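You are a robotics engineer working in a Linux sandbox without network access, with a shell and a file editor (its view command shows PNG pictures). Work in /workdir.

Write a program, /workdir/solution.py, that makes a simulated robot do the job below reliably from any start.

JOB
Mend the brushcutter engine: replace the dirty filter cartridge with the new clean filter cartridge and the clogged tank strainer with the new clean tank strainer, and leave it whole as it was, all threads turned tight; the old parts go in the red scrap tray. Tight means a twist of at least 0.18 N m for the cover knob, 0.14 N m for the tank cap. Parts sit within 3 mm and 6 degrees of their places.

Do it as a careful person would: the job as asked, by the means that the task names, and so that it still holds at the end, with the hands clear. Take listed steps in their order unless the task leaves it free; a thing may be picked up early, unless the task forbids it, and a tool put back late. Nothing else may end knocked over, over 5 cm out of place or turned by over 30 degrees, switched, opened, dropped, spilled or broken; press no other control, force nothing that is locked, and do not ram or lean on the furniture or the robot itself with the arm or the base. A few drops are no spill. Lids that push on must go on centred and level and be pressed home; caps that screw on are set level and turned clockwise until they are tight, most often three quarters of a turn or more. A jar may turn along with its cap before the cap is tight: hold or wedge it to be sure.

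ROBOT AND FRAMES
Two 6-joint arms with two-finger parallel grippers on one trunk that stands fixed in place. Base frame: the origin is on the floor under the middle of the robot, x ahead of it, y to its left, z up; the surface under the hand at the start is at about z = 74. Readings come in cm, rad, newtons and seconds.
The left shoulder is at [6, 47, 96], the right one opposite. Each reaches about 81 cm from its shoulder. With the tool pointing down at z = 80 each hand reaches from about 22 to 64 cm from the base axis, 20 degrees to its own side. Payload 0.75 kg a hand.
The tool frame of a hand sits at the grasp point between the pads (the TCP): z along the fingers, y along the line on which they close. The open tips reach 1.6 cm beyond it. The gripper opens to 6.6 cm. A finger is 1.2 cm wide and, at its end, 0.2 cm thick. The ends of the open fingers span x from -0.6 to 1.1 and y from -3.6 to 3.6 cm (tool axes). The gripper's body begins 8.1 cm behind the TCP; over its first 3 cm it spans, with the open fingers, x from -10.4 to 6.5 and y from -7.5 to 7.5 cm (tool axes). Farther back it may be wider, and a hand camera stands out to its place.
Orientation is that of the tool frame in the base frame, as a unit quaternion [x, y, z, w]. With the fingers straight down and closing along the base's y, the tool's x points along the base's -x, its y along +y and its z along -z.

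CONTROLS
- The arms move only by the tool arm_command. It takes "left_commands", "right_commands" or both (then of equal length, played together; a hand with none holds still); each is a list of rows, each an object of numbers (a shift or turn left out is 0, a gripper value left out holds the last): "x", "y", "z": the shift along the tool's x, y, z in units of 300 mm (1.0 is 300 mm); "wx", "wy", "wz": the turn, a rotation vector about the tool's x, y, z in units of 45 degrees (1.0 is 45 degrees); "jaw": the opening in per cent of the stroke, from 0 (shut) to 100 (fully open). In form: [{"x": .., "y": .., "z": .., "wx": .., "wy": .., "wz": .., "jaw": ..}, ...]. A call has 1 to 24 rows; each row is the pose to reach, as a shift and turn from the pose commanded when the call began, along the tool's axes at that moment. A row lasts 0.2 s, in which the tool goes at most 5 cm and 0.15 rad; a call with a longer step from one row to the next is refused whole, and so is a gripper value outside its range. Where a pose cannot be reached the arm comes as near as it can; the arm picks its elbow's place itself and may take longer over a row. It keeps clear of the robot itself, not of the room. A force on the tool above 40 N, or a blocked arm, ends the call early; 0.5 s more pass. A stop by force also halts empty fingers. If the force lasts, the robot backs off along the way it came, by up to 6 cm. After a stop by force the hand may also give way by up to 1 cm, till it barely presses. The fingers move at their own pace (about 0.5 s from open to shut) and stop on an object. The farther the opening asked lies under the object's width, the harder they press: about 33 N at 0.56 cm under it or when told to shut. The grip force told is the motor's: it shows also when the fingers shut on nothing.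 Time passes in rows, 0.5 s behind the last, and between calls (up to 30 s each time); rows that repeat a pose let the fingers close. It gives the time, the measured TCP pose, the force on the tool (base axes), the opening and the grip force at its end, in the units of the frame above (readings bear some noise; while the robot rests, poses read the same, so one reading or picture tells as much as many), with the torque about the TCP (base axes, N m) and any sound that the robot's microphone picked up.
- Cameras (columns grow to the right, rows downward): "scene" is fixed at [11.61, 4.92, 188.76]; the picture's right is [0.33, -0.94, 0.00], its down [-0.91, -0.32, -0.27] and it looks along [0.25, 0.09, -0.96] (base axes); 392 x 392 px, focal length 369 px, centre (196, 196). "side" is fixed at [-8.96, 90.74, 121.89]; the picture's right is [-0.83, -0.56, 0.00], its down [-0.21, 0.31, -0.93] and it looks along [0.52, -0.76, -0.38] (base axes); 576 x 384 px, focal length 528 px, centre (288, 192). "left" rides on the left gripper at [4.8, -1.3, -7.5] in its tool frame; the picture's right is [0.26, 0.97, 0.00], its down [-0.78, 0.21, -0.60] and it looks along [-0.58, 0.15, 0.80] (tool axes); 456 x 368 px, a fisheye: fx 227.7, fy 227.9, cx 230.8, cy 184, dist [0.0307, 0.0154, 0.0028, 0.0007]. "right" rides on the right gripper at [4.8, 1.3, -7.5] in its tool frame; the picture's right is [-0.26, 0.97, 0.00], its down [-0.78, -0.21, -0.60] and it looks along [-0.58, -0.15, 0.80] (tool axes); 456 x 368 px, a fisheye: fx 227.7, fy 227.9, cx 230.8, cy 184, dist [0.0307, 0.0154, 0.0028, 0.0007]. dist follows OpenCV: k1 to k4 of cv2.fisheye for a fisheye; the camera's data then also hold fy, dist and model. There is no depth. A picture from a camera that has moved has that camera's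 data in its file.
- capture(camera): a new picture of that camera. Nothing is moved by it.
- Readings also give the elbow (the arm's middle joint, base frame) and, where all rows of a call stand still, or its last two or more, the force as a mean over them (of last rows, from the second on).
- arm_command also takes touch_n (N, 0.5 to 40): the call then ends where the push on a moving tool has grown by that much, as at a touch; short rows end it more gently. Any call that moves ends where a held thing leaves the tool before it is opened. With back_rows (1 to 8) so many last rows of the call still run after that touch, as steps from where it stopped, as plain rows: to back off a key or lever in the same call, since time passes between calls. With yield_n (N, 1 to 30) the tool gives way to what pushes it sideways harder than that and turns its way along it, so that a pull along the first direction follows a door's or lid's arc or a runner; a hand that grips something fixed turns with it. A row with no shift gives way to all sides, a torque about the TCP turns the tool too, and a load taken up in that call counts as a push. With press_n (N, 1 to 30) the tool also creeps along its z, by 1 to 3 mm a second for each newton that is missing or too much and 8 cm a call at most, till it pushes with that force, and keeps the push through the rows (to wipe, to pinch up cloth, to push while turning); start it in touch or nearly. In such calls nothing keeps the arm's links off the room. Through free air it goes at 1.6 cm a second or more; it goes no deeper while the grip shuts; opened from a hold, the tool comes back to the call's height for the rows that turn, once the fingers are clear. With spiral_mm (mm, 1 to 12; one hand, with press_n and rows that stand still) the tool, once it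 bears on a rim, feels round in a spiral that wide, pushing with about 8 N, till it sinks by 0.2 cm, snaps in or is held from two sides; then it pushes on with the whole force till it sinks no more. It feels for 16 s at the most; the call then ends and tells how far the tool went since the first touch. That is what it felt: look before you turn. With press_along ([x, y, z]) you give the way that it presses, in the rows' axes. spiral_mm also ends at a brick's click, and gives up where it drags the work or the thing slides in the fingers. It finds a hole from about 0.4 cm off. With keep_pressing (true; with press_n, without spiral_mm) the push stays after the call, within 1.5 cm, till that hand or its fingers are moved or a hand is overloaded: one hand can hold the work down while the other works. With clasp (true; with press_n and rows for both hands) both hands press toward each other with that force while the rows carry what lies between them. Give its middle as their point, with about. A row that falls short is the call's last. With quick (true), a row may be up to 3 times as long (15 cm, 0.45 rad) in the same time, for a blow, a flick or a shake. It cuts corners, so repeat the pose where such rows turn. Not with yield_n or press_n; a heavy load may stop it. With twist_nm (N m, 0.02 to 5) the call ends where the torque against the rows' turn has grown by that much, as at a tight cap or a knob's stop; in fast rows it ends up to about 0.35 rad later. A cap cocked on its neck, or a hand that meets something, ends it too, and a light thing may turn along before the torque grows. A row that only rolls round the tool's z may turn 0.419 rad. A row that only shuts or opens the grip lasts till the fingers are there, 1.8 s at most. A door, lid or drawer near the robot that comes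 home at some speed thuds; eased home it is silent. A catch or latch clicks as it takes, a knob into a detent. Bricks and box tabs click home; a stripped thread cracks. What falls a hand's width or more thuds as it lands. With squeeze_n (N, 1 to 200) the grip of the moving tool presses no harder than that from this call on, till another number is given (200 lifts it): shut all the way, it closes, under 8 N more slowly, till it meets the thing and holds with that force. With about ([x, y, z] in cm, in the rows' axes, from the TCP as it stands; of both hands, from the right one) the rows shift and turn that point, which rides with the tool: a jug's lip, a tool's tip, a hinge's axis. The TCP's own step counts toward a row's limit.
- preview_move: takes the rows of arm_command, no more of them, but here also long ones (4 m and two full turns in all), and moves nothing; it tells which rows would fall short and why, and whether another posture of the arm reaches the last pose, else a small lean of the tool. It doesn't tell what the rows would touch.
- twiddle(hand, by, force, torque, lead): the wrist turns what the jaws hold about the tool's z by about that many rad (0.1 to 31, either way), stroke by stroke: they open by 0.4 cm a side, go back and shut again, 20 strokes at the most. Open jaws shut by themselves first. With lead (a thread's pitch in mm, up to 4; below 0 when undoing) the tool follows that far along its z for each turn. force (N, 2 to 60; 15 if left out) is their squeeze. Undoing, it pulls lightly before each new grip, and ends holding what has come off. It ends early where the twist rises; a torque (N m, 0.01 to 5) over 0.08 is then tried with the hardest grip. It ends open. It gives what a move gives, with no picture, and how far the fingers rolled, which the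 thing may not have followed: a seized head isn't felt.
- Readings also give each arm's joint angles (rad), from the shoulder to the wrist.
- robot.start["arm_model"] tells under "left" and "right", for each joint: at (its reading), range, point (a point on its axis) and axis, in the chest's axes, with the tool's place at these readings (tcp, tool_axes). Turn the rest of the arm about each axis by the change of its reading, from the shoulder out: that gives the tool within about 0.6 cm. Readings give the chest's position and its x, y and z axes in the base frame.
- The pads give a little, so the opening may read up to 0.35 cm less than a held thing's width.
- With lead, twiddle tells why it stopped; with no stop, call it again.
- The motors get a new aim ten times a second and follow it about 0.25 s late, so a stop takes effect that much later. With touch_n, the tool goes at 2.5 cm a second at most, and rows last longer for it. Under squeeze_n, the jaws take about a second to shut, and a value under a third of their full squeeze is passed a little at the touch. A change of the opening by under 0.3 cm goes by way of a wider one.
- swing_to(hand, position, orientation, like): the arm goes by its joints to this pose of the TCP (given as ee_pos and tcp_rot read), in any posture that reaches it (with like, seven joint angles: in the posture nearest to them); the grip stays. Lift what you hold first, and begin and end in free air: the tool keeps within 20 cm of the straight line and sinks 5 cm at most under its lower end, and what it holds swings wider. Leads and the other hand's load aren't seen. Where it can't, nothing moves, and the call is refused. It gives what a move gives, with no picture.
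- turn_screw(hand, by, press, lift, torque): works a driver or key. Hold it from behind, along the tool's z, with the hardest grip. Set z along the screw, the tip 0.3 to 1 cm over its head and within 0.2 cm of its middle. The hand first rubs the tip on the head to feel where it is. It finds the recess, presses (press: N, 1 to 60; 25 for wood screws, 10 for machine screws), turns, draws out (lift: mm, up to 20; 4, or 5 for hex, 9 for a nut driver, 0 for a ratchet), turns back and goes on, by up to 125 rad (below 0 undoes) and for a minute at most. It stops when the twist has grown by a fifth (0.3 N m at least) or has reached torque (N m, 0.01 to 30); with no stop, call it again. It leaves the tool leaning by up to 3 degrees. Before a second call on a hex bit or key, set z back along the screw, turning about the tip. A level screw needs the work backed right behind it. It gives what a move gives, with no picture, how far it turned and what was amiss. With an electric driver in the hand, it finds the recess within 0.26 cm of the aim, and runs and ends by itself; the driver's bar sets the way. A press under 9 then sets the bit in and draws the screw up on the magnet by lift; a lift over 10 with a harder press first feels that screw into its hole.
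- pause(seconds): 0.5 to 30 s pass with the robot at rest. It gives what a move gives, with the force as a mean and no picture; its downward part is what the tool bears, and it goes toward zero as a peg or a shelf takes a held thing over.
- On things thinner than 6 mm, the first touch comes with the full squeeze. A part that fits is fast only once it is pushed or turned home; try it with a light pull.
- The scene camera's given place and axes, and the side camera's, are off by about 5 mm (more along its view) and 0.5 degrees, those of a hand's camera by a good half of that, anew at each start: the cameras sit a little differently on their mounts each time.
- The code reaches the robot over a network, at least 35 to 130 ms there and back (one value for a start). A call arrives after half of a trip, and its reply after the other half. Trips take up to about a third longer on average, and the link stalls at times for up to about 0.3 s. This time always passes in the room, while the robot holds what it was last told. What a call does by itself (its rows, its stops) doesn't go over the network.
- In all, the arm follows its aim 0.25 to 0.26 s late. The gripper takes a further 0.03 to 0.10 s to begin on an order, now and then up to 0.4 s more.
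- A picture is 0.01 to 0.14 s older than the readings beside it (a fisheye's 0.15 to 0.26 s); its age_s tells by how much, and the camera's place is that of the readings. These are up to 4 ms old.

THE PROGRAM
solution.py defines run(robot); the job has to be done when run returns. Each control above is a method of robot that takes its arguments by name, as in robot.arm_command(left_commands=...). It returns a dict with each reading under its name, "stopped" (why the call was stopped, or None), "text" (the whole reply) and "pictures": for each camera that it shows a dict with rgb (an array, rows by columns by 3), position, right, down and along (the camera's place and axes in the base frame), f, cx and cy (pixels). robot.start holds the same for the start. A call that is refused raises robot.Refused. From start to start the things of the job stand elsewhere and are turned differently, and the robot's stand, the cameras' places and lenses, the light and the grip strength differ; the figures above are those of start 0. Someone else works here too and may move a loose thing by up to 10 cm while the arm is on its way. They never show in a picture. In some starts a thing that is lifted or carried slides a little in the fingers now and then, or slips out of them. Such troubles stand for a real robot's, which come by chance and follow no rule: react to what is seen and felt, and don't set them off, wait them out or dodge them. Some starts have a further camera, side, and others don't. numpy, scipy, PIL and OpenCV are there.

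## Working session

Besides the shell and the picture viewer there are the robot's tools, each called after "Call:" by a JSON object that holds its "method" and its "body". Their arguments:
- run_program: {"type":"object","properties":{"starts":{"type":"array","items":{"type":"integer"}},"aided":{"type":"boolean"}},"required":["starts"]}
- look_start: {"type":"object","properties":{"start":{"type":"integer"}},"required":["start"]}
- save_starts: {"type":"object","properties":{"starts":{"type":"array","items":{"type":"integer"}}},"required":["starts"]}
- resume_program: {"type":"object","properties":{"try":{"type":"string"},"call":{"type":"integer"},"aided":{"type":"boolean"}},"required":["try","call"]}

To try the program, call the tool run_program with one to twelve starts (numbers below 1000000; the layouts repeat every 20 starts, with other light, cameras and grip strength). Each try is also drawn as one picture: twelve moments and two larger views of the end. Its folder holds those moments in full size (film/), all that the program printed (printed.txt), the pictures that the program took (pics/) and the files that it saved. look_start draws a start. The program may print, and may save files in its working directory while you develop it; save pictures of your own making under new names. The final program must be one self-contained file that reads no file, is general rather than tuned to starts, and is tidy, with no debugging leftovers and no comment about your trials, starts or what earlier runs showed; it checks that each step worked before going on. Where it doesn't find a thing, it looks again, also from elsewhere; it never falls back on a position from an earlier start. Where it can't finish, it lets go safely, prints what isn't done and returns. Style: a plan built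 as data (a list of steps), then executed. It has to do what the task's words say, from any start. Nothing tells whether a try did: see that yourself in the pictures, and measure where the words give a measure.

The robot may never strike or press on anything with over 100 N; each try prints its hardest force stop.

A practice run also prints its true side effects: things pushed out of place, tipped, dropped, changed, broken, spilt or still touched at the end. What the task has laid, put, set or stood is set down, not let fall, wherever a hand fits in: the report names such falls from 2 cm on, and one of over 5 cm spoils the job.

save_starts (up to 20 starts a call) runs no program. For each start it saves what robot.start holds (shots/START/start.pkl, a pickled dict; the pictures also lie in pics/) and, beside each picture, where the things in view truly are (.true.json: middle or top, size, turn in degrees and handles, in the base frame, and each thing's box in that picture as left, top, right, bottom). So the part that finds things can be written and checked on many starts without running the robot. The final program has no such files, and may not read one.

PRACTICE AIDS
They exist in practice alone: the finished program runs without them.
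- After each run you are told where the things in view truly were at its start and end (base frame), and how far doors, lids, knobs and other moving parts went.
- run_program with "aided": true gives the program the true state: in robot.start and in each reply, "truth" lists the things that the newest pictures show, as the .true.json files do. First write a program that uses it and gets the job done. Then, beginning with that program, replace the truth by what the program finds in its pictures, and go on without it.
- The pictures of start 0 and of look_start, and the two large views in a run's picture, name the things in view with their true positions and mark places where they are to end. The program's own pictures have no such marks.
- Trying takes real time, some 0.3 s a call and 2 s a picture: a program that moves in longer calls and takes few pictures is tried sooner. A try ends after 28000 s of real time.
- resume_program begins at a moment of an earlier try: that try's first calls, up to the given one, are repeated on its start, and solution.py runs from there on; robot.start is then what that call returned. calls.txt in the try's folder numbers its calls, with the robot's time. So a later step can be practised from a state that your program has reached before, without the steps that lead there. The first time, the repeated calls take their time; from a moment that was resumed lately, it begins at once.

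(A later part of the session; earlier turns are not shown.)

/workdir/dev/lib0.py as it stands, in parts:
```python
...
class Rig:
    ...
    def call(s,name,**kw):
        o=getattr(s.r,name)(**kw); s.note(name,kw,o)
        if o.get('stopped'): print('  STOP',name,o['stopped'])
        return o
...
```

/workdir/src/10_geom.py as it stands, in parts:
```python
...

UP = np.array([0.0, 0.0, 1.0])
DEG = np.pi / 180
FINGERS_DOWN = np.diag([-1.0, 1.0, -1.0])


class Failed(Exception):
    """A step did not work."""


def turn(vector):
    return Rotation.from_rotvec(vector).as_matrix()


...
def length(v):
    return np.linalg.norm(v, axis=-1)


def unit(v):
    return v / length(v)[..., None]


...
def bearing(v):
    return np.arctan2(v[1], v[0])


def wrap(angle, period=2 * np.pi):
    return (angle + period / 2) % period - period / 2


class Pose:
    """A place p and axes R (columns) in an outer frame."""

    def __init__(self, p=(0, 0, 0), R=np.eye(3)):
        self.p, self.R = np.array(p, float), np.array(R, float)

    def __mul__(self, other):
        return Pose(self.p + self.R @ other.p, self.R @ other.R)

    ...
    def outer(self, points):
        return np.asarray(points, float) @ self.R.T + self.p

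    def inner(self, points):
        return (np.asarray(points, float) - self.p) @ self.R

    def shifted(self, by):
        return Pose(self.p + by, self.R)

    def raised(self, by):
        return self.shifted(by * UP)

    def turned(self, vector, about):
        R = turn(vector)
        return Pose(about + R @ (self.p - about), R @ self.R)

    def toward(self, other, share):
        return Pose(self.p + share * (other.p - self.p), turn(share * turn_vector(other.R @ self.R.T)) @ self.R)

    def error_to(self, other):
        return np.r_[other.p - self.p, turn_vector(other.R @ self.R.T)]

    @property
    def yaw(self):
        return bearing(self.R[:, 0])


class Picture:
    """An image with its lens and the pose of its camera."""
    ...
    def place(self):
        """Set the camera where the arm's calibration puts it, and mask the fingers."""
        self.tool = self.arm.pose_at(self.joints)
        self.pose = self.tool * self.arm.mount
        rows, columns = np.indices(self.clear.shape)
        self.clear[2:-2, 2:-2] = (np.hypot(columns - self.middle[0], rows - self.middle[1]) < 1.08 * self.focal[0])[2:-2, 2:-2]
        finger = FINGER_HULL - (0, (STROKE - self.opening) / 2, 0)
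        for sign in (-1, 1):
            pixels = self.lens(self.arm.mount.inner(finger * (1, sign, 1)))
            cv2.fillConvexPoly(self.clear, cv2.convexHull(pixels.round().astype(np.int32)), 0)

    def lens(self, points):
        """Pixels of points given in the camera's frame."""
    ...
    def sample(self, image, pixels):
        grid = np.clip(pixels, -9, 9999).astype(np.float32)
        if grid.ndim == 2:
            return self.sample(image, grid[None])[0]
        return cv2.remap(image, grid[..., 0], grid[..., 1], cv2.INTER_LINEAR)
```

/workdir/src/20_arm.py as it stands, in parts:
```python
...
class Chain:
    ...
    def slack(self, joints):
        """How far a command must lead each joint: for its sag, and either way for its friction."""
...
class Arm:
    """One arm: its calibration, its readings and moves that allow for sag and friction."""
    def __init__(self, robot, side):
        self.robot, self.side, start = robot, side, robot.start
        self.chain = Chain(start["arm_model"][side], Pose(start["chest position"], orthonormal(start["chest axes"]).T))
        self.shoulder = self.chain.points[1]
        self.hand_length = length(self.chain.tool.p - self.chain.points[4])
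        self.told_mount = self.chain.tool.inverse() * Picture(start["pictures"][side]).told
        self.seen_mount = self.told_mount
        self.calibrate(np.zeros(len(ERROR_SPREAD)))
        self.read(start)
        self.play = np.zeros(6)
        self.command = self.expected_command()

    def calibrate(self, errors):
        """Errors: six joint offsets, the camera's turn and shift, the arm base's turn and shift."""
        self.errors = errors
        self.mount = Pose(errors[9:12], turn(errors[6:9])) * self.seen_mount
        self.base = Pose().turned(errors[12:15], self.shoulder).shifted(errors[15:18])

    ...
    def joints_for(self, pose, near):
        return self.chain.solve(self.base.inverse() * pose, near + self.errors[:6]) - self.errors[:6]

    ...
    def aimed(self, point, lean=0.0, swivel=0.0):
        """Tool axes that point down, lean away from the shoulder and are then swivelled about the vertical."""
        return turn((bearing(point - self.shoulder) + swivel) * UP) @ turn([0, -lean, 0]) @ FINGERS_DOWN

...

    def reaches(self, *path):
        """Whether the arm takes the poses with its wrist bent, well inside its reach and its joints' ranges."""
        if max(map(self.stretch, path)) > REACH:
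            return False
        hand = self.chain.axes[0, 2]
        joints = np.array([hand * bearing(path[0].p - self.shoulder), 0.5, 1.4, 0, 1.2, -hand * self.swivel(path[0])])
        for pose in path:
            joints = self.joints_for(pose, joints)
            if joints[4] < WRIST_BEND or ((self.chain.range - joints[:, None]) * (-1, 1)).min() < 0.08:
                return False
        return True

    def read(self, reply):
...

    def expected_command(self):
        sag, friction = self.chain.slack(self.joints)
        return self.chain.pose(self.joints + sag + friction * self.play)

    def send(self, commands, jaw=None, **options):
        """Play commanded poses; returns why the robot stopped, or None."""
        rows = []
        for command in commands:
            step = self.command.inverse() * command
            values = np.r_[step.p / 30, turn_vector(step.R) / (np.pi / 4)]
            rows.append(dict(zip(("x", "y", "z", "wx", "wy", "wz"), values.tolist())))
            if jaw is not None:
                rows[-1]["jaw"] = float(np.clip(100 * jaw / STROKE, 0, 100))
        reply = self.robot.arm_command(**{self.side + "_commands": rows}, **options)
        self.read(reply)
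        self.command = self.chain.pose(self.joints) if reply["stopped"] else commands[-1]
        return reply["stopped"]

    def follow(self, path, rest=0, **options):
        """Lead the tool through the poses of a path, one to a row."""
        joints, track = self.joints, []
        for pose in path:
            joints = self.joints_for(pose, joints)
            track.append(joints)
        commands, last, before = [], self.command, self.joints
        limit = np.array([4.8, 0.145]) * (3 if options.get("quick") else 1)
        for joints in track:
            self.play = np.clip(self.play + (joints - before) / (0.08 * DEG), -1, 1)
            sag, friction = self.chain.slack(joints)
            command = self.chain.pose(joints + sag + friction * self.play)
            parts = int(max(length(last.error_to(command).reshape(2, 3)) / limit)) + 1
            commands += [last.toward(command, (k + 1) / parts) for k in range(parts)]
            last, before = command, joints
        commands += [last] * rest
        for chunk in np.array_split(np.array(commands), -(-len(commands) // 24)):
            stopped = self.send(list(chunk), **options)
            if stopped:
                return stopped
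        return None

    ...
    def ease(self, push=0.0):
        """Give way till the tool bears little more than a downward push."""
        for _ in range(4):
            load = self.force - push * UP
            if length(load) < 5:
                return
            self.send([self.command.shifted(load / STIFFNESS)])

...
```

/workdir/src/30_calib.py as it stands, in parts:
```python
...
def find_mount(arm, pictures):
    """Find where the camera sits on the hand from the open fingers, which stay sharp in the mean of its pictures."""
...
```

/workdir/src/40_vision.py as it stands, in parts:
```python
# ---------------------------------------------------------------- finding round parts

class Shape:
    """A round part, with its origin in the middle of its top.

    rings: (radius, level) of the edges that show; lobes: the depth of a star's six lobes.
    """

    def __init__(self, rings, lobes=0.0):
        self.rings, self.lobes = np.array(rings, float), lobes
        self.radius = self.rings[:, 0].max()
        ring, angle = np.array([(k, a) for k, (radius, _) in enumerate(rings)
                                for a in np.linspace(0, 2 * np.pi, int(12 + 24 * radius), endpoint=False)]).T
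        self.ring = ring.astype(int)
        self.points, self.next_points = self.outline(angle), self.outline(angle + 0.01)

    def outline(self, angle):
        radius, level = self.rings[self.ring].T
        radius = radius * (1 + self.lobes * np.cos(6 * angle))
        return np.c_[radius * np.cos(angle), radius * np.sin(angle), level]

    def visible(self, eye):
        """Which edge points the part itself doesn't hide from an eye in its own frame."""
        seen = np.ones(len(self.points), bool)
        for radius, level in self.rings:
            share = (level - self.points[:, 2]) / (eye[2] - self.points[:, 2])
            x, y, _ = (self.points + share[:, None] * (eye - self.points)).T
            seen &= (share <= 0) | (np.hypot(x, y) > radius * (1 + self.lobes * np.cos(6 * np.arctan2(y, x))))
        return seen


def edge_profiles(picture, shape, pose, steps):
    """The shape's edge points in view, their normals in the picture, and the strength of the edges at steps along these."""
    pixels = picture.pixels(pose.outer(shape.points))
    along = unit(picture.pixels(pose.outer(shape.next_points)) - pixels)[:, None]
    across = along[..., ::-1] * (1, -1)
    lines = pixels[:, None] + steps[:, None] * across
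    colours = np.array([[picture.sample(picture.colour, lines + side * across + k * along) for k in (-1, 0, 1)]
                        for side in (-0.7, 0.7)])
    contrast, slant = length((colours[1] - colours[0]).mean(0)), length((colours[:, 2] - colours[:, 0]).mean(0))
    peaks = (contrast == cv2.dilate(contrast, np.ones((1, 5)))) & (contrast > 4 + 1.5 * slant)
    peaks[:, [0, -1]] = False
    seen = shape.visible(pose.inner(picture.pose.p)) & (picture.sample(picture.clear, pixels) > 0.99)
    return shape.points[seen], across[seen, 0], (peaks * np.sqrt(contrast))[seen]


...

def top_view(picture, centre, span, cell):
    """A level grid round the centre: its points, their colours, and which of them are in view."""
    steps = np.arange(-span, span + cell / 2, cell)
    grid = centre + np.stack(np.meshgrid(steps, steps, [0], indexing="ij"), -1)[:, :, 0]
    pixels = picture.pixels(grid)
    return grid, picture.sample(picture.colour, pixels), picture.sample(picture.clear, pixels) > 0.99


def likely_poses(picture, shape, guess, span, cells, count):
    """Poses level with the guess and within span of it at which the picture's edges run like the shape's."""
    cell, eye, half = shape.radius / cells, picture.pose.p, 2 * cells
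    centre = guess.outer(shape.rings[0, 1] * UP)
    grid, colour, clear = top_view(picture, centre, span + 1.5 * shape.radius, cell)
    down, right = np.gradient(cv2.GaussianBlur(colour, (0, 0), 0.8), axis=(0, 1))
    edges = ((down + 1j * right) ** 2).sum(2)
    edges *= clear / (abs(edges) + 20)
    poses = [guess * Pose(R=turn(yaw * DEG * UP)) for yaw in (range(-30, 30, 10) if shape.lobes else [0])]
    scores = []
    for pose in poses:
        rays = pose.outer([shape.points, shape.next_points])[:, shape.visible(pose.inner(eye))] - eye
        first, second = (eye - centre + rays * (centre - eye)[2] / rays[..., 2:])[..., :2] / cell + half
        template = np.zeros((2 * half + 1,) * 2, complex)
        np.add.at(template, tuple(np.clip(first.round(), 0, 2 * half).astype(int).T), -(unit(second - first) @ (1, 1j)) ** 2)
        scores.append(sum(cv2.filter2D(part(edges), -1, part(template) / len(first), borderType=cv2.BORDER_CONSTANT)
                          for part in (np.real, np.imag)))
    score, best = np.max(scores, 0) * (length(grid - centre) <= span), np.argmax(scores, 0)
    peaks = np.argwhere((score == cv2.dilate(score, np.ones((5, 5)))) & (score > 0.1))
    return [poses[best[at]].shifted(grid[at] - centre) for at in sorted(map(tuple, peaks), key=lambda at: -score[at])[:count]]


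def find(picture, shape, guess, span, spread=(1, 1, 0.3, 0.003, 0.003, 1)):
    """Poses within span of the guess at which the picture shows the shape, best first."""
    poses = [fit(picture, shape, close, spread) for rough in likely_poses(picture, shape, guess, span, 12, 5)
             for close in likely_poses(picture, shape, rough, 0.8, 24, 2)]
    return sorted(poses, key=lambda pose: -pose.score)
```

View /workdir/tmp/a.png

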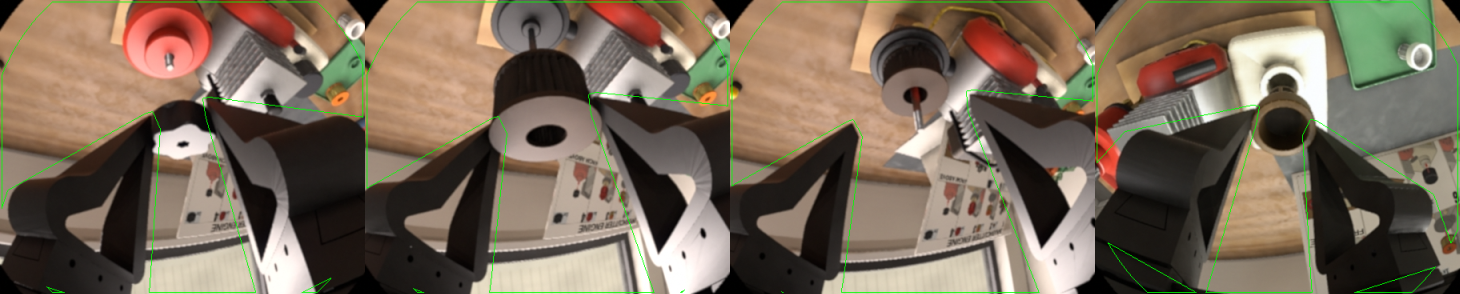

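```bash
cd /workdir && cp -r src tmp/src_old && python - <<'E'
s=open('src/20_arm.py').read()
i=s.index("    def follow(self")
s=s[:i]+'''    def follow(self, path, onward=False, rest=0, **options):
        """Lead the tool through poses, one to a row; onward: from where the last path was meant to end."""
        joints, last, commands = self.meant if onward else self.joints, self.command, []
        limit = np.array([4.8, 0.145]) * (3 if options.get("quick") else 1)
        for pose in path:
            before, joints = joints, self.joints_for(pose, joints)
            self.play = np.clip(self.play + (joints - before) / (0.08 * DEG), -1, 1)
            command = self.command_for(joints)
            parts = int(max(length(last.error_to(command).reshape(2, 3)) / limit)) + 1
            commands += [last.toward(command, (k + 1) / parts) for k in range(parts)]
            last = command
        self.meant = joints
        commands += [last] * rest
        for chunk in np.array_split(np.array(commands), -(-len(commands) // 24)):
            self.send(list(chunk), **options)

    def line(self, start, *goals, step=3.5, swing=0.12):
        """Poses on the straight lines from the start through the goals."""
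        path = []
        for start, goal in pairwise((start, *goals)):
            spin = UP * np.diff([bearing(pose.p - self.shoulder) + self.swivel(pose) for pose in (start, goal)])
            unspun = goal.turned(-spin, goal.p)
            shift, tip = length(start.error_to(unspun).reshape(2, 3))
            parts = int(max(shift / step, np.hypot(tip, spin[2]) / swing)) + 1
            for share in np.arange(1, parts + 1) / parts:
                pose = start.toward(unspun, share)
                path.append(pose.turned(share * spin, pose.p))
        return path

    def move(self, *goals, step=3.5, swing=0.12, rest=1):
        """Move through free air, and learn from the result where the command stands."""
        self.follow(self.line(self.pose, *goals, step=step, swing=swing), rest=rest, quick=swing > 0.14)
        expected = self.command_for(self.joints)
        self.command = Pose(self.command.toward(expected, 0.7).p, self.command.toward(expected, 0.3).R)

    def approach(self, goal, back, within):
        """Come to the goal in stages from one side, so that the joints' friction always acts the same way."""
        for _ in range(3):
            for share in (1, 0.4, 0):
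                self.move(goal.shifted(share * back), step=1, rest=2)
            if length((goal.p - self.pose.p) * (1, 1, 0.5)) < within:
                return

    def guide(self, path, **options):
        """Follow a path that begins where the tool is, with the load that it bears now."""
        self.command = self.command_for(self.joints)
        self.follow(path, **options)

    def lift(self, by):
        """Pull straight up; tells whether the tool came freely."""
        self.guide(self.line(self.pose, self.pose.raised(by), step=0.5), rest=1)
        return self.force[2] > -FAST_PULL

    def lower(self, most):
        """Go straight down till the tool bears on something; tells whether it does."""
        start, touch = self.pose, np.clip(self.force[2], 1.5, 3.5) + TOUCH_PUSH
        self.command, self.meant = self.command_for(self.joints), self.joints
        for depth in np.arange(0.35, most + 0.35, 0.35):
            self.follow([start.raised(-depth)], onward=True)
            if self.force[2] > touch:
                return True
        return False

    def rub(self, radius):
        """Go once round a small level circle, bearing down as before."""
        angles = np.linspace(0, 2 * np.pi, 14)
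        self.guide([self.pose.shifted([radius * np.cos(a), radius * np.sin(a), -0.04 * a]) for a in angles])

    def jaws(self, opening, force=SQUEEZE):
        self.send([self.command], jaw=opening, squeeze_n=force)

    def twist_about(self, point):
        """The torque on the tool (N m) about the vertical through the point, anticlockwise."""
        return self.torque[2] + np.cross(self.pose.p - point, self.force)[2] / 100


'''
s=s.replace('''    def expected_command(self):
        sag, friction = self.chain.slack(self.joints)
        return self.chain.pose(self.joints + sag + friction * self.play)
''','''    def command_for(self, joints):
        sag, friction = self.chain.slack(joints)
        return self.chain.pose(joints + sag + friction * self.play)
''')
s=s.replace("        self.command = self.expected_command()\n\n    def calibrate","        self.command, self.meant = self.command_for(self.joints), self.joints\n\n    def calibrate")
s=s.replace('''        """Play commanded poses; returns why the robot stopped, or None."""''','''        """Play commanded poses as one call."""''')
s=s.replace('''        return reply["stopped"]
''','''        if reply["stopped"]:
            raise (Resisted if "torque" in reply["stopped"] else Failed)(reply["stopped"])
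''')
s=s.replace('''    def reaches(self''','''    def in_reach(self, pose):
        """The pose, leant away from the shoulder as far as it takes to be reached with ease."""
        across = unit(np.cross(pose.p - self.shoulder, UP))
        leant = [pose.turned(angle * DEG * across, pose.p) for angle in range(0, 50, 2)]
        return next((pose for pose in leant if self.stretch(pose) < EASY_REACH), leant[-1])

    def reaches(self''')
open('src/20_arm.py','w').write(s)

s=open('src/10_geom.py').read()
s=s.replace('''UP = np.array([0.0, 0.0, 1.0])
DEG = np.pi / 180
FINGERS_DOWN = np.diag([-1.0, 1.0, -1.0])


class Failed(Exception):
    """A step did not work."""


''','')
s=s.replace('''class Pose:''','''def circle(radius, level=0.0, count=24):
    angles = np.linspace(0, 2 * np.pi, count, endpoint=False)
    return np.c_[radius * np.cos(angles), radius * np.sin(angles), np.full(count, level)]


def lattice(*ranges, step):
    """Points at most a step apart that fill a box, given by its ranges in x, y and z."""
    axes = [np.linspace(low, high, int(np.ceil((high - low) / step)) + 1) for low, high in ranges]
    return np.stack(np.meshgrid(*axes, indexing="ij"), -1).reshape(-1, 3)


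class Pose:''')
s=s.replace('''    @property
    def yaw(self):
        return bearing(self.R[:, 0])
''','''    @property
    def tilt(self):
        return np.arccos(np.clip(self.R[2, 2], -1, 1))
''')
s=s.replace('''            pixels = self.lens(self.arm.mount.inner(finger * (1, sign, 1)))
            cv2.fillConvexPoly(self.clear, cv2.convexHull(pixels.round().astype(np.int32)), 0)
''','''            self.hide(self.tool.outer(finger * (1, sign, 1)))

    def hide(self, points):
        """Mask what lies behind the hull of the points."""
        cv2.fillConvexPoly(self.clear, cv2.convexHull(self.pixels(points).round().astype(np.int32)), 0)
''')
s=s.rstrip()+'''

    def colours(self, points):
        """The colours at the points, and which of the points are in view."""
        pixels = self.pixels(points)
        return self.sample(self.colour, pixels), self.sample(self.clear, pixels) > 0.99


'''
open('src/10_geom.py','w').write(s)

s=open('src/40_vision.py').read()
i=s.index("class Shape"); j=s.index("def edge_profiles")
s=s[:i]+'''def hsv(colours):
    flat = np.float32(colours).reshape(-1, 1, 3) / 255
    return np.moveaxis(cv2.cvtColor(flat, cv2.COLOR_RGB2HSV).reshape(np.shape(colours)), -1, 0)


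@dataclass
class Tint:
    """A range of colours: a hue and its tolerance in degrees, and limits of saturation and brightness."""

    hue: tuple = (0, 180)
    saturation: tuple = (0, 1)
    brightness: tuple = (0, 1)

    def fits(self, colours):
        hue, saturation, brightness = hsv(colours)
        return ((abs(wrap(hue - self.hue[0], 360)) <= self.hue[1]) & (saturation == np.clip(saturation, *self.saturation))
                & (brightness == np.clip(brightness, *self.brightness)))


class Shape:
    """The edges of a thing, with the origin in the middle of its top.

    rings: (radius, level) of the edges that show; face: a ring that shows the thing's colour;
    profile: the radius' factor by angle; yaws: the turns (degrees) that look different.
    """

    def __init__(self, rings, face, profile=np.ones_like, yaws=(0,)):
        self.rings, self.face, self.profile, self.yaws = np.array(rings, float), circle(*face), profile, yaws
        self.radius = self.rings[:, 0].max()
        ring, angle = np.array([(k, a) for k, (radius, _) in enumerate(rings)
                                for a in np.linspace(0, 2 * np.pi, int(12 + 24 * radius), endpoint=False)]).T
        radius, level = self.rings[ring.astype(int)].T
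        self.points, self.next_points = self.outline(radius, level, angle), self.outline(radius, level, angle + 0.01)

    def outline(self, radius, level, angle):
        radius = radius * self.profile(angle)
        return np.c_[radius * np.cos(angle), radius * np.sin(angle), level + 0 * angle]

    def visible(self, eye):
        """Which edge points the thing itself doesn't hide from an eye in its own frame."""
        seen = np.ones(len(self.points), bool)
        for radius, level in self.rings:
            share = (level - self.points[:, 2]) / (eye[2] - self.points[:, 2])
            x, y, _ = (self.points + share[:, None] * (eye - self.points)).T
            seen &= (share <= 0) | (np.hypot(x, y) > radius * self.profile(np.arctan2(y, x)))
        return seen


'''+s[j:]
i=s.index("def top_view"); j=s.index("def likely_poses")
s=s[:i]+'''def level_grid(centre, span, cell):
    steps = np.arange(-span, span + cell / 2, cell)
    return centre + np.stack(np.meshgrid(steps, steps, [0], indexing="ij"), -1)[:, :, 0]


'''+s[j:]
s=s.replace("    grid, colour, clear = top_view(picture, centre, span + 1.5 * shape.radius, cell)\n","    grid = level_grid(centre, span + 1.5 * shape.radius, cell)\n    colour, clear = picture.colours(grid)\n")
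s=s.replace("(range(-30, 30, 10) if shape.lobes else [0])","shape.yaws")
s=s.replace("finding round parts","finding things by their edges")
s=s[:s.index("def find(")]
open('src/40_vision.py','w').write(s)
E
cat > src/00_head.py <<'E'
"""Service the brushcutter engine: renew its filter cartridge and its tank strainer.

The hand cameras first survey the bench, which calibrates both arms, finds the things and maps the free space.
Then the steps of PLAN are run; each is checked by sight and by force, and tried again if it did not work.
Lengths are in cm and angles in rad, in the base frame.
"""
from copy import copy
from dataclasses import dataclass, field
from itertools import islice, pairwise, product
from types import SimpleNamespace

import cv2
import numpy as np
from scipy import ndimage
from scipy.sparse import coo_matrix
from scipy.sparse.csgraph import connected_components
from scipy.spatial.transform import Rotation

PLAN = [
    ("take off", "cover knob"),
    ("take off", "filter cover"),
    ("scrap", "dirty cartridge"),
    ("fit", "clean cartridge"),
    ("fit", "filter cover"),
    ("fit", "cover knob"),
    ("tighten", "cover knob"),
    ("take off", "tank cap"),
    ("scrap", "clogged strainer"),
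    ("fit", "clean strainer"),
    ("fit", "tank cap"),
    ("tighten", "tank cap"),
]
ATTEMPTS = 6

DEG, TURN = np.pi / 180, 2 * np.pi
UP = np.array([0.0, 0.0, 1.0])
BENCH = 74.0
ON_ENGINE, ON_BENCH, IN_TRAY, IN_HAND, LOST = "on the engine", "on the bench", "in the scrap tray", "in the hand", "lost"

# The arms: reach from shoulder to wrist, least bend of the wrist, and the joints' give (constant, and per N m of load).
REACH, EASY_REACH, WRIST_BEND = 58.3, 57.2, 0.25
LINK_WEIGHTS = np.array([7.8, 7.4, 9.8])
SAG = np.radians([[0, -0.05, -0.8, 0, 0, 0], [0, -0.13, 0.11, -0.5, -0.5, 0]])
FRICTION = np.radians([[0.1, 0.19, 0.0, 0.14, 0.15, 0.15], [0, 0.07, 0.11, 0.4, 0.4, 0]])
ERROR_SPREAD = np.r_[np.radians([0.6, 0.5, 0.5, 2.2, 2.2, 2.2] + [0.1] * 3), [0.02] * 3, np.radians([0.4] * 3), [0.25] * 3]

# The gripper, in its tool frame, and the forces (N) that it works with.
STROKE = 6.6
FINGERS_DOWN = np.diag([-1.0, 1.0, -1.0])
PINCH = np.array([0.5, 0, 0.9])
FINGER_OUTLINE = np.array([(1.58, 4.21, -1.14), (1.02, 3.22, 1.45), (0.06, 3.19, 1.37), (-1.44, 3.58, -3.09)])
FINGER_HULL = np.array([(1.1, 3.15, 1.55), (0, 3.1, 1.5), (1.1, 3.5, 1.55), (2.4, 5.2, -4), (2.9, 3.6, -4.8), (2.9, 6, -5),
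                        (-2.6, 3.8, -5.6), (-2.6, 3.8, -7), (2, 7, -7)])
SQUEEZE, FULL_SQUEEZE, TOUCH_PUSH, FAST_PULL = 25, 200, 4, 8


class Failed(Exception):
    """A step did not work."""


class Resisted(Failed):
    """A turn of the tool was ended by the torque against it."""


E
cat > src/50_scene.py <<'E'
# ---------------------------------------------------------------- the things and the bench

@dataclass
class Thread:
    pitch: float
    length: float  # the angle from tight to free
    tight: float  # N m
    undone: float = 0.0


@dataclass(eq=False)
class Thing:
    """Something that the cameras can find; its pose is that of the middle of its top."""

    name: str
    place: str
    tint: Tint
    shape: Shape
    height: float
    seat: str = ""  # what it is stacked on in the engine
    level: float = 0.0  # how high its top is there over the bench
    rise: float = 0.0  # the lift that frees it from there
    mouth: float = 0.0  # the lift up to which it fits closely
    width: float = 0.0  # the fingers' opening when they hold it
    bite: float = 0.0  # how far down its side they reach
    thread: Thread = None
    pose: Pose = None

    def hull(self, pose):
        angles = np.linspace(0, TURN, 48, endpoint=False)
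        return pose.outer(np.vstack([self.shape.outline(self.shape.radius, level, angles) for level in (0, -self.height)]))

    def sightings(self, picture, guess, span, tilt=0.003):
        """Poses within span of the guess at which the picture shows the thing's colour and edges, best first."""
        def coloured(pose):
            colours, seen = picture.colours(pose.outer(self.shape.face))
            return seen.any() and self.tint.fits(np.median(colours[seen], 0))

        rough = islice(filter(coloured, likely_poses(picture, self.shape, guess, span, 12, 30)), 3)
        poses = [fit(picture, self.shape, close, (1, 1, 0.3, tilt, tilt, 1))
                 for pose in rough for close in likely_poses(picture, self.shape, pose, 0.8, 24, 2)]
        return sorted((pose for pose in poses if pose.score > 0.4 and coloured(pose)), key=lambda pose: -pose.score)

    def search(self, pictures, level):
        """The pose at about this level that most pictures agree on, or None."""
        poses = [pose for picture in pictures
                 for pose in self.sightings(picture, Pose([*picture.tool.p[:2], BENCH + level]), 28)[:1]]
        groups = [[other for other in poses if length(other.p - pose.p) < 0.6 + 0.1 * self.shape.radius] for pose in poses]
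        group = max(groups, key=lambda group: sum(pose.score for pose in group), default=[])
        if len(group) < 2:
            return None
        return Pose(np.median([pose.p for pose in group], 0), max(group, key=lambda pose: pose.score).R)

    def grasp(self, arm, top, lean, swivel):
        """The tool's pose with its pads on the thing's sides, when that stands with its top at this point."""
        R = arm.aimed(top, lean, swivel)
        return Pose(top + (0.7 * np.cos(lean) + 0.6 * abs(np.sin(lean)) - self.bite) * UP - R @ PINCH, R)


def all_things():
    red, grey, white = Tint((5, 12), (0.25, 1)), Tint(saturation=(0, 0.25)), Tint(saturation=(0, 0.18), brightness=(0.65, 1))
    cartridge = dict(shape=Shape([(2.7, 0), (0.97, 0)], (1.85, 0)), height=3.4,
                     seat="air box", level=13.5, rise=6.9, mouth=0.9, width=5.25, bite=1.9)
    strainer = dict(shape=Shape([(1.75, 0), (1.32, 0)], (1.53, 0)), height=4.2,
                    seat="tank neck", level=11.0, rise=3.0, mouth=3.0, width=3.36, bite=0.9)
    star = Shape([(1.46, 0), (0.29, 0), (1.55, -0.2)], (0.85, 0), lambda a: 1 + 0.1 * np.cos(6 * a), range(-30, 30, 10))
    oblong = Shape([(8, 0), (8, -3)], (5, -2.6), lambda a: 1 / np.maximum(abs(np.cos(a)), abs(np.sin(a)) * 8 / 9), range(-90, 90, 6))
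    return [
        Thing("cover knob", ON_ENGINE, grey, star, 1.8, "air box",
              level=17.4, rise=1.4, mouth=1.4, width=3.15, bite=1.3, thread=Thread(0.1, 6 * TURN, 0.18)),
        Thing("filter cover", ON_ENGINE, red, Shape([(3.22, -1.65), (3.62, -2.05), (1.82, 0), (1.82, -1.5)], (2.7, -1.6)), 6.1,
              "air box", level=15.6, rise=7.5, mouth=3.4, width=3.42, bite=1.2),
        Thing("dirty cartridge", ON_ENGINE, Tint((20, 25), (0.08, 0.48), (0, 0.9)), **cartridge),
        Thing("clean cartridge", ON_BENCH, Tint((28, 14), (0.36, 1), (0.7, 1)), **cartridge),
        Thing("air box", ON_ENGINE, grey, Shape([(2.98, -0.15), (3.9, -0.9), (0.82, 0.9)], (2, 0)), 4, "air box", level=10.1),
        Thing("tank cap", ON_ENGINE, grey, Shape([(2.6, -0.25), (2.4, 0), (2.6, -3)], (1.5, 0)), 3.0, "tank neck",
              level=11.6, rise=2.4, mouth=2.4, width=5.02, bite=1.8, thread=Thread(0.4, 2 * TURN, 0.14)),
        Thing("clogged strainer", ON_ENGINE, Tint((36, 15), (0.11, 0.7)), **strainer),
        Thing("clean strainer", ON_BENCH, white, **strainer),
        Thing("tank neck", ON_ENGINE, white, Shape([(1.3, 0)], (1.65, 0)), 1.7, "tank neck", level=9.7),
        Thing("scrap tray", ON_BENCH, red, oblong, 3.0),
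    ]


class Scene:
    """Where the things are, where the bench is bare, and how high everything stands."""

    CELL = 0.5
    GRID = level_grid(np.array([45, 5, BENCH]), 60, CELL)
    # The engine in its own frame: the two seats, and blocks as (x range, y range, height).
    SEATS = {"air box": np.array([10, 0, 0]), "tank neck": np.array([-10.45, -1.55, 0])}
    BLOCKS = [((-15.5, 15.5), (-8.5, 8.5), 0.8), ((-14.8, -6), (-6.5, 6), 8), ((-3.5, 3.5), (-3.5, 3.5), 15.4),
              ((-1, 3.3), (-1, 3.3), 18.3), ((-3.5, 3), (4, 7.5), 14), ((-5, 7), (-9, -4), 11), ((3.5, 10), (-4, 4), 9.5)]
    STUD_HEIGHT, ENGINE_HEIGHT, TRAY_FLOOR = 17.0, 18.3, 0.4

    def __init__(self):
        self.things = {thing.name: thing for thing in all_things()}
        self.tray = self.things["scrap tray"]
        self.known = False
        self.clutter = np.zeros((0, 3))
        self.wood = self.bare = None

    def stack(self, seat):
        """The seat and what is on it, from the bottom up."""
        return sorted((t for t in self.things.values() if t.seat == seat and t.place == ON_ENGINE), key=lambda t: t.level)

    def seated(self, part):
        """Where the part's top is when it sits in the engine."""
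        return np.r_[self.stack(part.seat)[-1].pose.p[:2], BENCH + part.level]

    @property
    def engine(self):
        (a, b), (own_a, own_b) = (self.things[name].pose.p for name in self.SEATS), self.SEATS.values()
        R = turn((bearing(a - b) - bearing(own_a - own_b)) * UP)
        return Pose([*((a + b - R @ (own_a + own_b)) / 2)[:2], BENCH], R)

    def in_tray(self, point):
        return all(abs(self.tray.pose.inner(point)) < (7.5, 7.5, 4))

    def note(self, thing, pose):
        """Record where a thing was seen; what lies under it or in it is where that puts it."""
        for other in self.things.values():
            if thing is self.tray and other.place == IN_TRAY:
                other.pose = other.pose.shifted(pose.p - thing.pose.p)
            elif thing.place == other.place == ON_ENGINE and thing.seat == other.seat:
                other.pose = Pose([*pose.p[:2], BENCH + other.level])
        thing.pose = pose

    def update(self, pictures):
        """Map the bench and find everything that lies open to view."""
        self.map_bench(pictures)
        tops = [self.stack(seat)[-1] for seat in self.SEATS]
        for thing in tops + [thing for thing in self.things.values() if thing.place == ON_BENCH]:
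            pose = thing.search(pictures, thing.level if thing in tops else thing.height + self.TRAY_FLOOR / 2)
            if pose:
                self.note(thing, pose)
        missing = [thing.name for thing in self.things.values() if thing.pose is None]
        if missing:
            raise Failed("not found: " + ", ".join(missing))
        self.known = True
        for part in self.things.values():
            if part.place == LOST:
                self.trace(part, pictures)

    def trace(self, part, pictures):
        """Find a part that has left the fingers, on its seat or off it."""
        for level in (part.level, part.level + part.mouth / 2, part.level + part.mouth):
            pose = part.search(pictures, level)
            if pose and length((pose.p - self.seated(part))[:2]) < 1.5:
                part.place, part.pose = ON_ENGINE, pose
                return
        pose = part.search(pictures, part.height + self.TRAY_FLOOR)
        if pose:
            part.place, part.pose = IN_TRAY if self.in_tray(pose.p) else ON_BENCH, pose

    def map_bench(self, pictures):
        """The bench is bare where most pictures show the colour that prevails at its level."""
        colours, seen = map(np.array, zip(*(picture.colours(self.GRID) for picture in pictures)))
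        seen &= [length(self.GRID - picture.pose.p) < 2.2 * (picture.pose.p[2] - BENCH) for picture in pictures]
        hue, saturation, brightness = hsv(colours[seen])
        usual = abs(wrap(hue - np.bincount(hue[saturation > 0.15].astype(int)).argmax(), 360)) < 6
        hue, saturation, brightness = (np.median(values[usual]) for values in (hue, saturation, brightness))
        self.wood = Tint((hue, 12), (saturation - 0.22, saturation + 0.17), (0.5 * brightness, 1))
        self.bare = (self.wood.fits(colours) & seen).sum(0) > np.maximum(0.5 * seen.sum(0), 1)

    def note_clutter(self, spots):
        """Keep the clusters of surveyed spots that stand high and are no part of the engine."""
        spots = spots[(spots[:, 2] > BENCH + 5.5) & (abs(self.engine.inner(spots)[:, :2]) > (17, 11)).any(1)]
        self.clutter = spots[(length(spots[:, None] - spots) < 6).sum(1) > 2]

    def cells(self, points):
        return np.clip(np.round((points - self.GRID[0, 0])[..., :2] / self.CELL), 0, len(self.GRID) - 1).astype(np.int32)

    def heights(self, margin, without=()):
        """A map of how high things stand, widened by a margin; a wide margin also shuns the clutter."""
        if not self.known:
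            return np.full(self.GRID.shape[:2], BENCH + self.ENGINE_HEIGHT + margin)
        solids = [self.engine.outer(lattice(x, y, (top, top), step=40)) for x, y, top in self.BLOCKS]
        solids += [t.hull(t.pose) for t in self.things.values() if t.place not in (IN_HAND, LOST) and t not in without]
        if self.things["air box"] not in without:
            solids.append(circle(0.4, BENCH + self.STUD_HEIGHT) + self.things["air box"].pose.p * (1, 1, 0))
        if margin > 1:
            solids += [spot + circle(0.5, 10) for spot in self.clutter]
        ground = np.full(self.GRID.shape[:2], BENCH - margin, np.float32)
        for solid in sorted(solids, key=lambda solid: solid[:, 2].max()):
            cv2.fillConvexPoly(ground, cv2.convexHull(self.cells(solid)[:, ::-1].copy()), float(solid[:, 2].max()))
        size = 2 * round(margin / self.CELL) + 1
        return cv2.dilate(ground, cv2.getStructuringElement(cv2.MORPH_ELLIPSE, (size, size))) + 0.8 * margin

    def above(self, ground, points):
        return (points[:, 2] > ground[tuple(self.cells(points).T)]).all()

    def free_spots(self, part):
        """Bare points of the bench with room for the part, and how much room there is to spare."""
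        free = self.bare & (self.heights(0.5, [part]) < BENCH)
        room = (ndimage.distance_transform_edt(free) * self.CELL - part.shape.radius)[::4, ::4]
        return self.GRID[::4, ::4][room > 1.5], room[room > 1.5]


E
cat > src/60_route.py <<'E'
# ---------------------------------------------------------------- choosing arms, grips and places

def hand_points():
    """Points on the open fingers, the gripper's body and the wrist, in the tool's frame."""
    sections = [((0, 1.1), (3.2, 3.6), 1.6), ((-0.7, 1.6), (3.2, 4.3), -1), ((-1.8, 2.4), (3.3, 5.2), -3.5), ((-2.6, 2.9), (3.3, 7), -5.5)]
    finger = np.vstack([lattice(x, y, (z, z), step=1) for x, y, z in sections])
    return np.vstack([finger, finger * (1, -1, 1), lattice((-10.4, 6.5), (-7.5, 7.5), (-11.1, -8.1), step=1.5),
                      lattice((-6, 6), (-5, 5), (-25, -13), step=3)])


HAND = hand_points()
BACKED_OFF = Pose((0, 0, -4))


@dataclass
class Grip:
    """How a hand stands on a part; on a thread it can swing so far to either side of its swivel."""

    arm: Arm
    lean: float
    swivel: float
    swing: float
    cost: float


@dataclass(eq=False)
class Site:
    """A place at which a part is taken or put, by the point where its top is."""

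    scene: Scene
    part: Thing
    place: str
    top: np.ndarray
    cost: float = 0.0
    grips: dict = field(default_factory=dict)

    def __post_init__(self):
        near = {ON_ENGINE: self.scene.stack(self.part.seat), IN_TRAY: [self.scene.tray]}.get(self.place, [])
        self.tight, self.wide = (self.scene.heights(margin, near + [self.part]) for margin in (0.5, 2))
        self.rise = self.part.rise if self.place == ON_ENGINE else 0
        self.thread = self.part.thread if self.place == ON_ENGINE else None

    def grip(self, arm, lean):
        """The best grip here with this arm and lean, or None."""
        if (arm, lean) not in self.grips:
            self.grips[arm, lean] = (self.turning_grip if self.thread else self.plain_grip)(arm, lean)
        return self.grips[arm, lean]

    def stances(self, arm, lean):
        """Swivels at which the hand has room, each with its cost and the poses that the arm has to reach."""
        for swivel in np.arange(-140, 141, 10) * DEG:
            pose = self.part.grasp(arm, self.top, lean, swivel)
            stretch = arm.stretch(pose)
            if stretch < EASY_REACH and self.scene.above(self.tight, pose.outer(HAND)):
                cramped = not self.scene.above(self.wide, pose.outer(HAND))
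                cost = 3 * abs(lean) + 0.5 * max(stretch - 55, 0) + abs(swivel) + 2 * cramped
                yield cost, swivel, (pose, pose * BACKED_OFF, pose.raised(self.rise + 1.5))

    def plain_grip(self, arm, lean):
        stances = sorted(self.stances(arm, lean), key=lambda stance: stance[0])
        return next((Grip(arm, lean, swivel, 0, cost) for cost, swivel, poses in stances if arm.reaches(*poses)), None)

    def turning_grip(self, arm, lean):
        swivels = np.array([swivel for _, swivel, poses in self.stances(arm, lean) if arm.reaches(*poses)])
        arc = max(np.split(swivels, np.flatnonzero(np.diff(swivels) > 11 * DEG) + 1), key=len)
        if len(arc) < 5:
            return None
        return Grip(arm, lean, arc.mean(), np.ptp(arc) / 2, 8 * lean ** 2 + 0.2 * self.thread.length / np.ptp(arc))


class Router:
    """Finds out which hand carries a part, and by way of which spot on the bench if neither reaches both ends."""

    LEANS = np.radians([0, 10, 15, 20, 25, 30, 35, 40])

    def __init__(self, scene, arms):
        self.scene, self.arms = scene, arms

    def takes(self, part):
        """The grips with which the part can be taken where it is."""
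        site = Site(self.scene, part, part.place, part.pose.p)
        return [grip for arm, lean in product(self.arms, self.LEANS) if (grip := site.grip(arm, lean))]

    def targets(self, part, place):
        if place == ON_ENGINE:
            return [Site(self.scene, part, place, self.scene.seated(part))]
        others = [thing.pose.p for thing in self.scene.things.values() if thing.place == IN_TRAY and thing is not part]
        points = self.scene.tray.pose.outer([(x, y, 0) for x in (-2.8, 2.8) for y in (-2.8, 2.8)])
        return [Site(self.scene, part, place, np.r_[point[:2], BENCH + Scene.TRAY_FLOOR + part.height])
                for point in points if all(length((point - other)[:2]) > 6.5 for other in others)]

    def spots(self, part, arms):
        """Free sites on the bench for these arms, best first; the few that both arms reach are kept for handing over."""
        points, room = self.scene.free_spots(part)
        away = {arm: length((points - arm.shoulder)[:, :2]) for arm in self.arms}
        costs = 0.6 * np.maximum(5 - room, 0) + 0.04 * length(points - part.pose.p)
        costs += sum(0.25 * np.maximum(abs(away[arm] - 45) - 9, 0) for arm in arms)
        costs += sum(0.25 * np.maximum(72 - away[arm], 0) for arm in self.arms if arm not in arms)
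        for k in np.argsort(costs)[:150]:
            yield Site(self.scene, part, ON_BENCH, points[k] + part.height * UP, costs[k])

    @staticmethod
    def leg(takes, sites):
        """The cheapest way to carry a part to one of the sites without a change of grip, or None."""
        legs = [SimpleNamespace(take=take, site=site, put=put, cost=take.cost + put.cost + site.cost)
                for take in takes for site in sites if (put := site.grip(take.arm, take.lean))]
        return min(legs, key=lambda leg: leg.cost, default=None)

    def first_leg(self, part, place, takes):
        arms = {min(takes, key=lambda take: take.cost).arm} if takes else set()
        targets = [] if place == ON_BENCH else self.targets(part, place)
        ends = [grip for site, arm, lean in product(targets, self.arms, self.LEANS) if (grip := site.grip(arm, lean))]
        if not takes or (place != ON_BENCH and not ends):
            raise Failed(f"no hand can bring the {part.name} to its place")
        if ends:
            arms.add(min(ends, key=lambda end: end.cost).arm)

        def stopover(spot):
            leg = self.leg(takes, [spot])
            if leg and ends:
                onward = self.leg(ends, [spot])
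                leg.cost += 2 + onward.cost if onward else np.inf
            return leg

        direct = self.leg(takes, targets)
        stopovers = (leg for leg in map(stopover, self.spots(part, arms)) if leg and leg.cost < np.inf)
        legs = [direct] if direct else list(islice(stopovers, 12))
        if not legs:
            raise Failed(f"there is no room for the {part.name} on the bench")
        return min(legs, key=lambda leg: leg.cost)


E
cat > src/70_job.py <<'E'
# ---------------------------------------------------------------- the work

@dataclass
class Hold:
    """A part in a hand: how far the tool leans against the part's axis, and where the part's top is in the tool's frame."""

    arm: Arm
    part: Thing
    lean: float
    top: np.ndarray

    @property
    def pose(self):
        return Pose(self.top, FINGERS_DOWN @ turn([0, self.lean, 0]))

    def tool_at(self, top, swivel):
        R = self.arm.aimed(top, self.lean, swivel)
        return Pose(top - R @ self.top, R)


class Job:
    """The skills that the plan's steps call for."""

    # Where each hand goes to look over the bench, with lean and swivel in degrees; it rests at the last place.
    VIEWS = {
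        "left": [((32, 42, 110), 0, 0), ((44, 34, 100), 0, 70), ((44, 30, 100), 0, -70), ((42, 16, 98), 30, 0),
                 ((30, 16, 108), 0, -20), ((44, 8, 99), 25, 30), ((40, 26, 98), 0, 20), ((28, 48, 106), 0, 0)],
        "right": [((34, -24, 108), 0, 0), ((36, -10, 99), 0, -70), ((38, -10, 99), 0, 70), ((44, -4, 98), 32, 0),
                  ((28, -2, 104), 0, 0), ((46, -12, 100), 10, 25), ((28, -48, 106), 0, 0)],
    }

    def __init__(self, robot):
        self.robot = robot
        self.arms = [Arm(robot, side) for side in self.VIEWS]
        self.scene = Scene()
        self.router = Router(self.scene, self.arms)
        self.pictures = [Picture(robot.start["pictures"][arm.side], arm) for arm in self.arms]
        self.calibrated = False
        self.hold = None

    # ---- moving about

    def holding(self, arm):
        return self.hold is not None and self.hold.arm is arm

    def clear(self, arm, ground, pose):
        """Whether the hand and its load stay over the map at this pose."""
        load = self.hold.part.hull(self.hold.pose) if self.holding(arm) else HAND[:1]
        return self.scene.above(ground, pose.outer(np.vstack([HAND, load])))

    def over(self, arm, ground, pose):
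        """The pose, raised till it is clear."""
        poses = (arm.in_reach(pose.raised(by)) for by in range(30))
        return next((pose for pose in poses if self.clear(arm, ground, pose)), arm.in_reach(pose.raised(30)))

    def travel(self, arm, goal):
        """Go up, across and down, no higher than it takes, with the other arm out of the way."""
        for other in self.arms:
            if other is not arm:
                self.rest(other)
        self.fly(arm, goal)

    def fly(self, arm, goal):
        ground, ends = self.scene.heights(2), (arm.pose, goal)
        if length((goal.p - arm.pose.p)[:2]) + 10 * length(arm.pose.error_to(goal)[3:]) < 1:
            return arm.move(goal)
        for level in np.arange(BENCH + 8, BENCH + 34, 2):
            corners = [arm.in_reach(end.raised(level - end.p[2])) if level > end.p[2] else end for end in ends]
            path = corners[:1] + arm.line(*corners, step=1.5)
            if all(self.clear(arm, ground, pose) for pose in path) and arm.reaches(*path[::2]):
                break
        corners = [corner for corner, end in zip(corners, ends) if corner is not end]
        return arm.move(*corners, goal, step=2.5 if self.holding(arm) else 3.5, swing=0.12 if self.holding(arm) else 0.25)

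    def view_pose(self, arm, view, shift=(0, 0, 0)):
        point, lean, swivel = np.add(view[0], shift), view[1] * DEG, view[2] * DEG
        return self.over(arm, self.scene.heights(2), Pose(point, arm.aimed(point, lean, swivel)))

    def rest(self, arm):
        home = self.VIEWS[arm.side][-1]
        if length(arm.pose.p - home[0]) > 8:
            self.fly(arm, self.view_pose(arm, home))

    # ---- looking

    def survey(self, attempt):
        """Look over the bench with both hands, from other places at each attempt."""
        shift = min(attempt, 1) * np.array([3 * np.cos(2.4 * attempt), 4 * np.sin(2.4 * attempt), 1])
        pictures = []
        for arm in self.arms:
            for view in self.VIEWS[arm.side]:
                self.travel(arm, self.view_pose(arm, view, shift))
                pictures.append(self.look(arm))
        if self.calibrated:
            return self.scene.update(pictures)
        self.pictures += pictures
        for arm in self.arms:
            find_mount(arm, [picture for picture in self.pictures if picture.arm is arm])
        spots, doubt = calibrate(self.arms, self.pictures[-34:])
        if doubt > 0.6 * DEG:
            raise Failed("the pictures show too little to calibrate the arms")
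        self.scene.update(pictures)
        self.scene.note_clutter(spots)
        self.calibrated = True

    def look(self, arm):
        picture = arm.look()
        if self.holding(arm):
            self.measure_hold(picture)
            picture.hide(self.hold.part.hull(picture.tool * self.hold.pose))
        return picture

    def locate(self, thing, picture):
        poses = thing.sightings(picture, thing.pose, 2.5)
        if not poses:
            raise Failed(f"the {thing.name} isn't where it was expected")
        self.scene.note(thing, poses[0])

    def measure_hold(self, picture):
        """See how the part sits in the fingers, in which it may have slid or swung."""
        hold, best = self.hold, None
        if hold.arm.opening < hold.part.width - 0.6:
            raise Failed(f"the {hold.part.name} has left the fingers")
        for swing, slide in product((0, 15, -15), (0, 0.5, 1, -0.5)):
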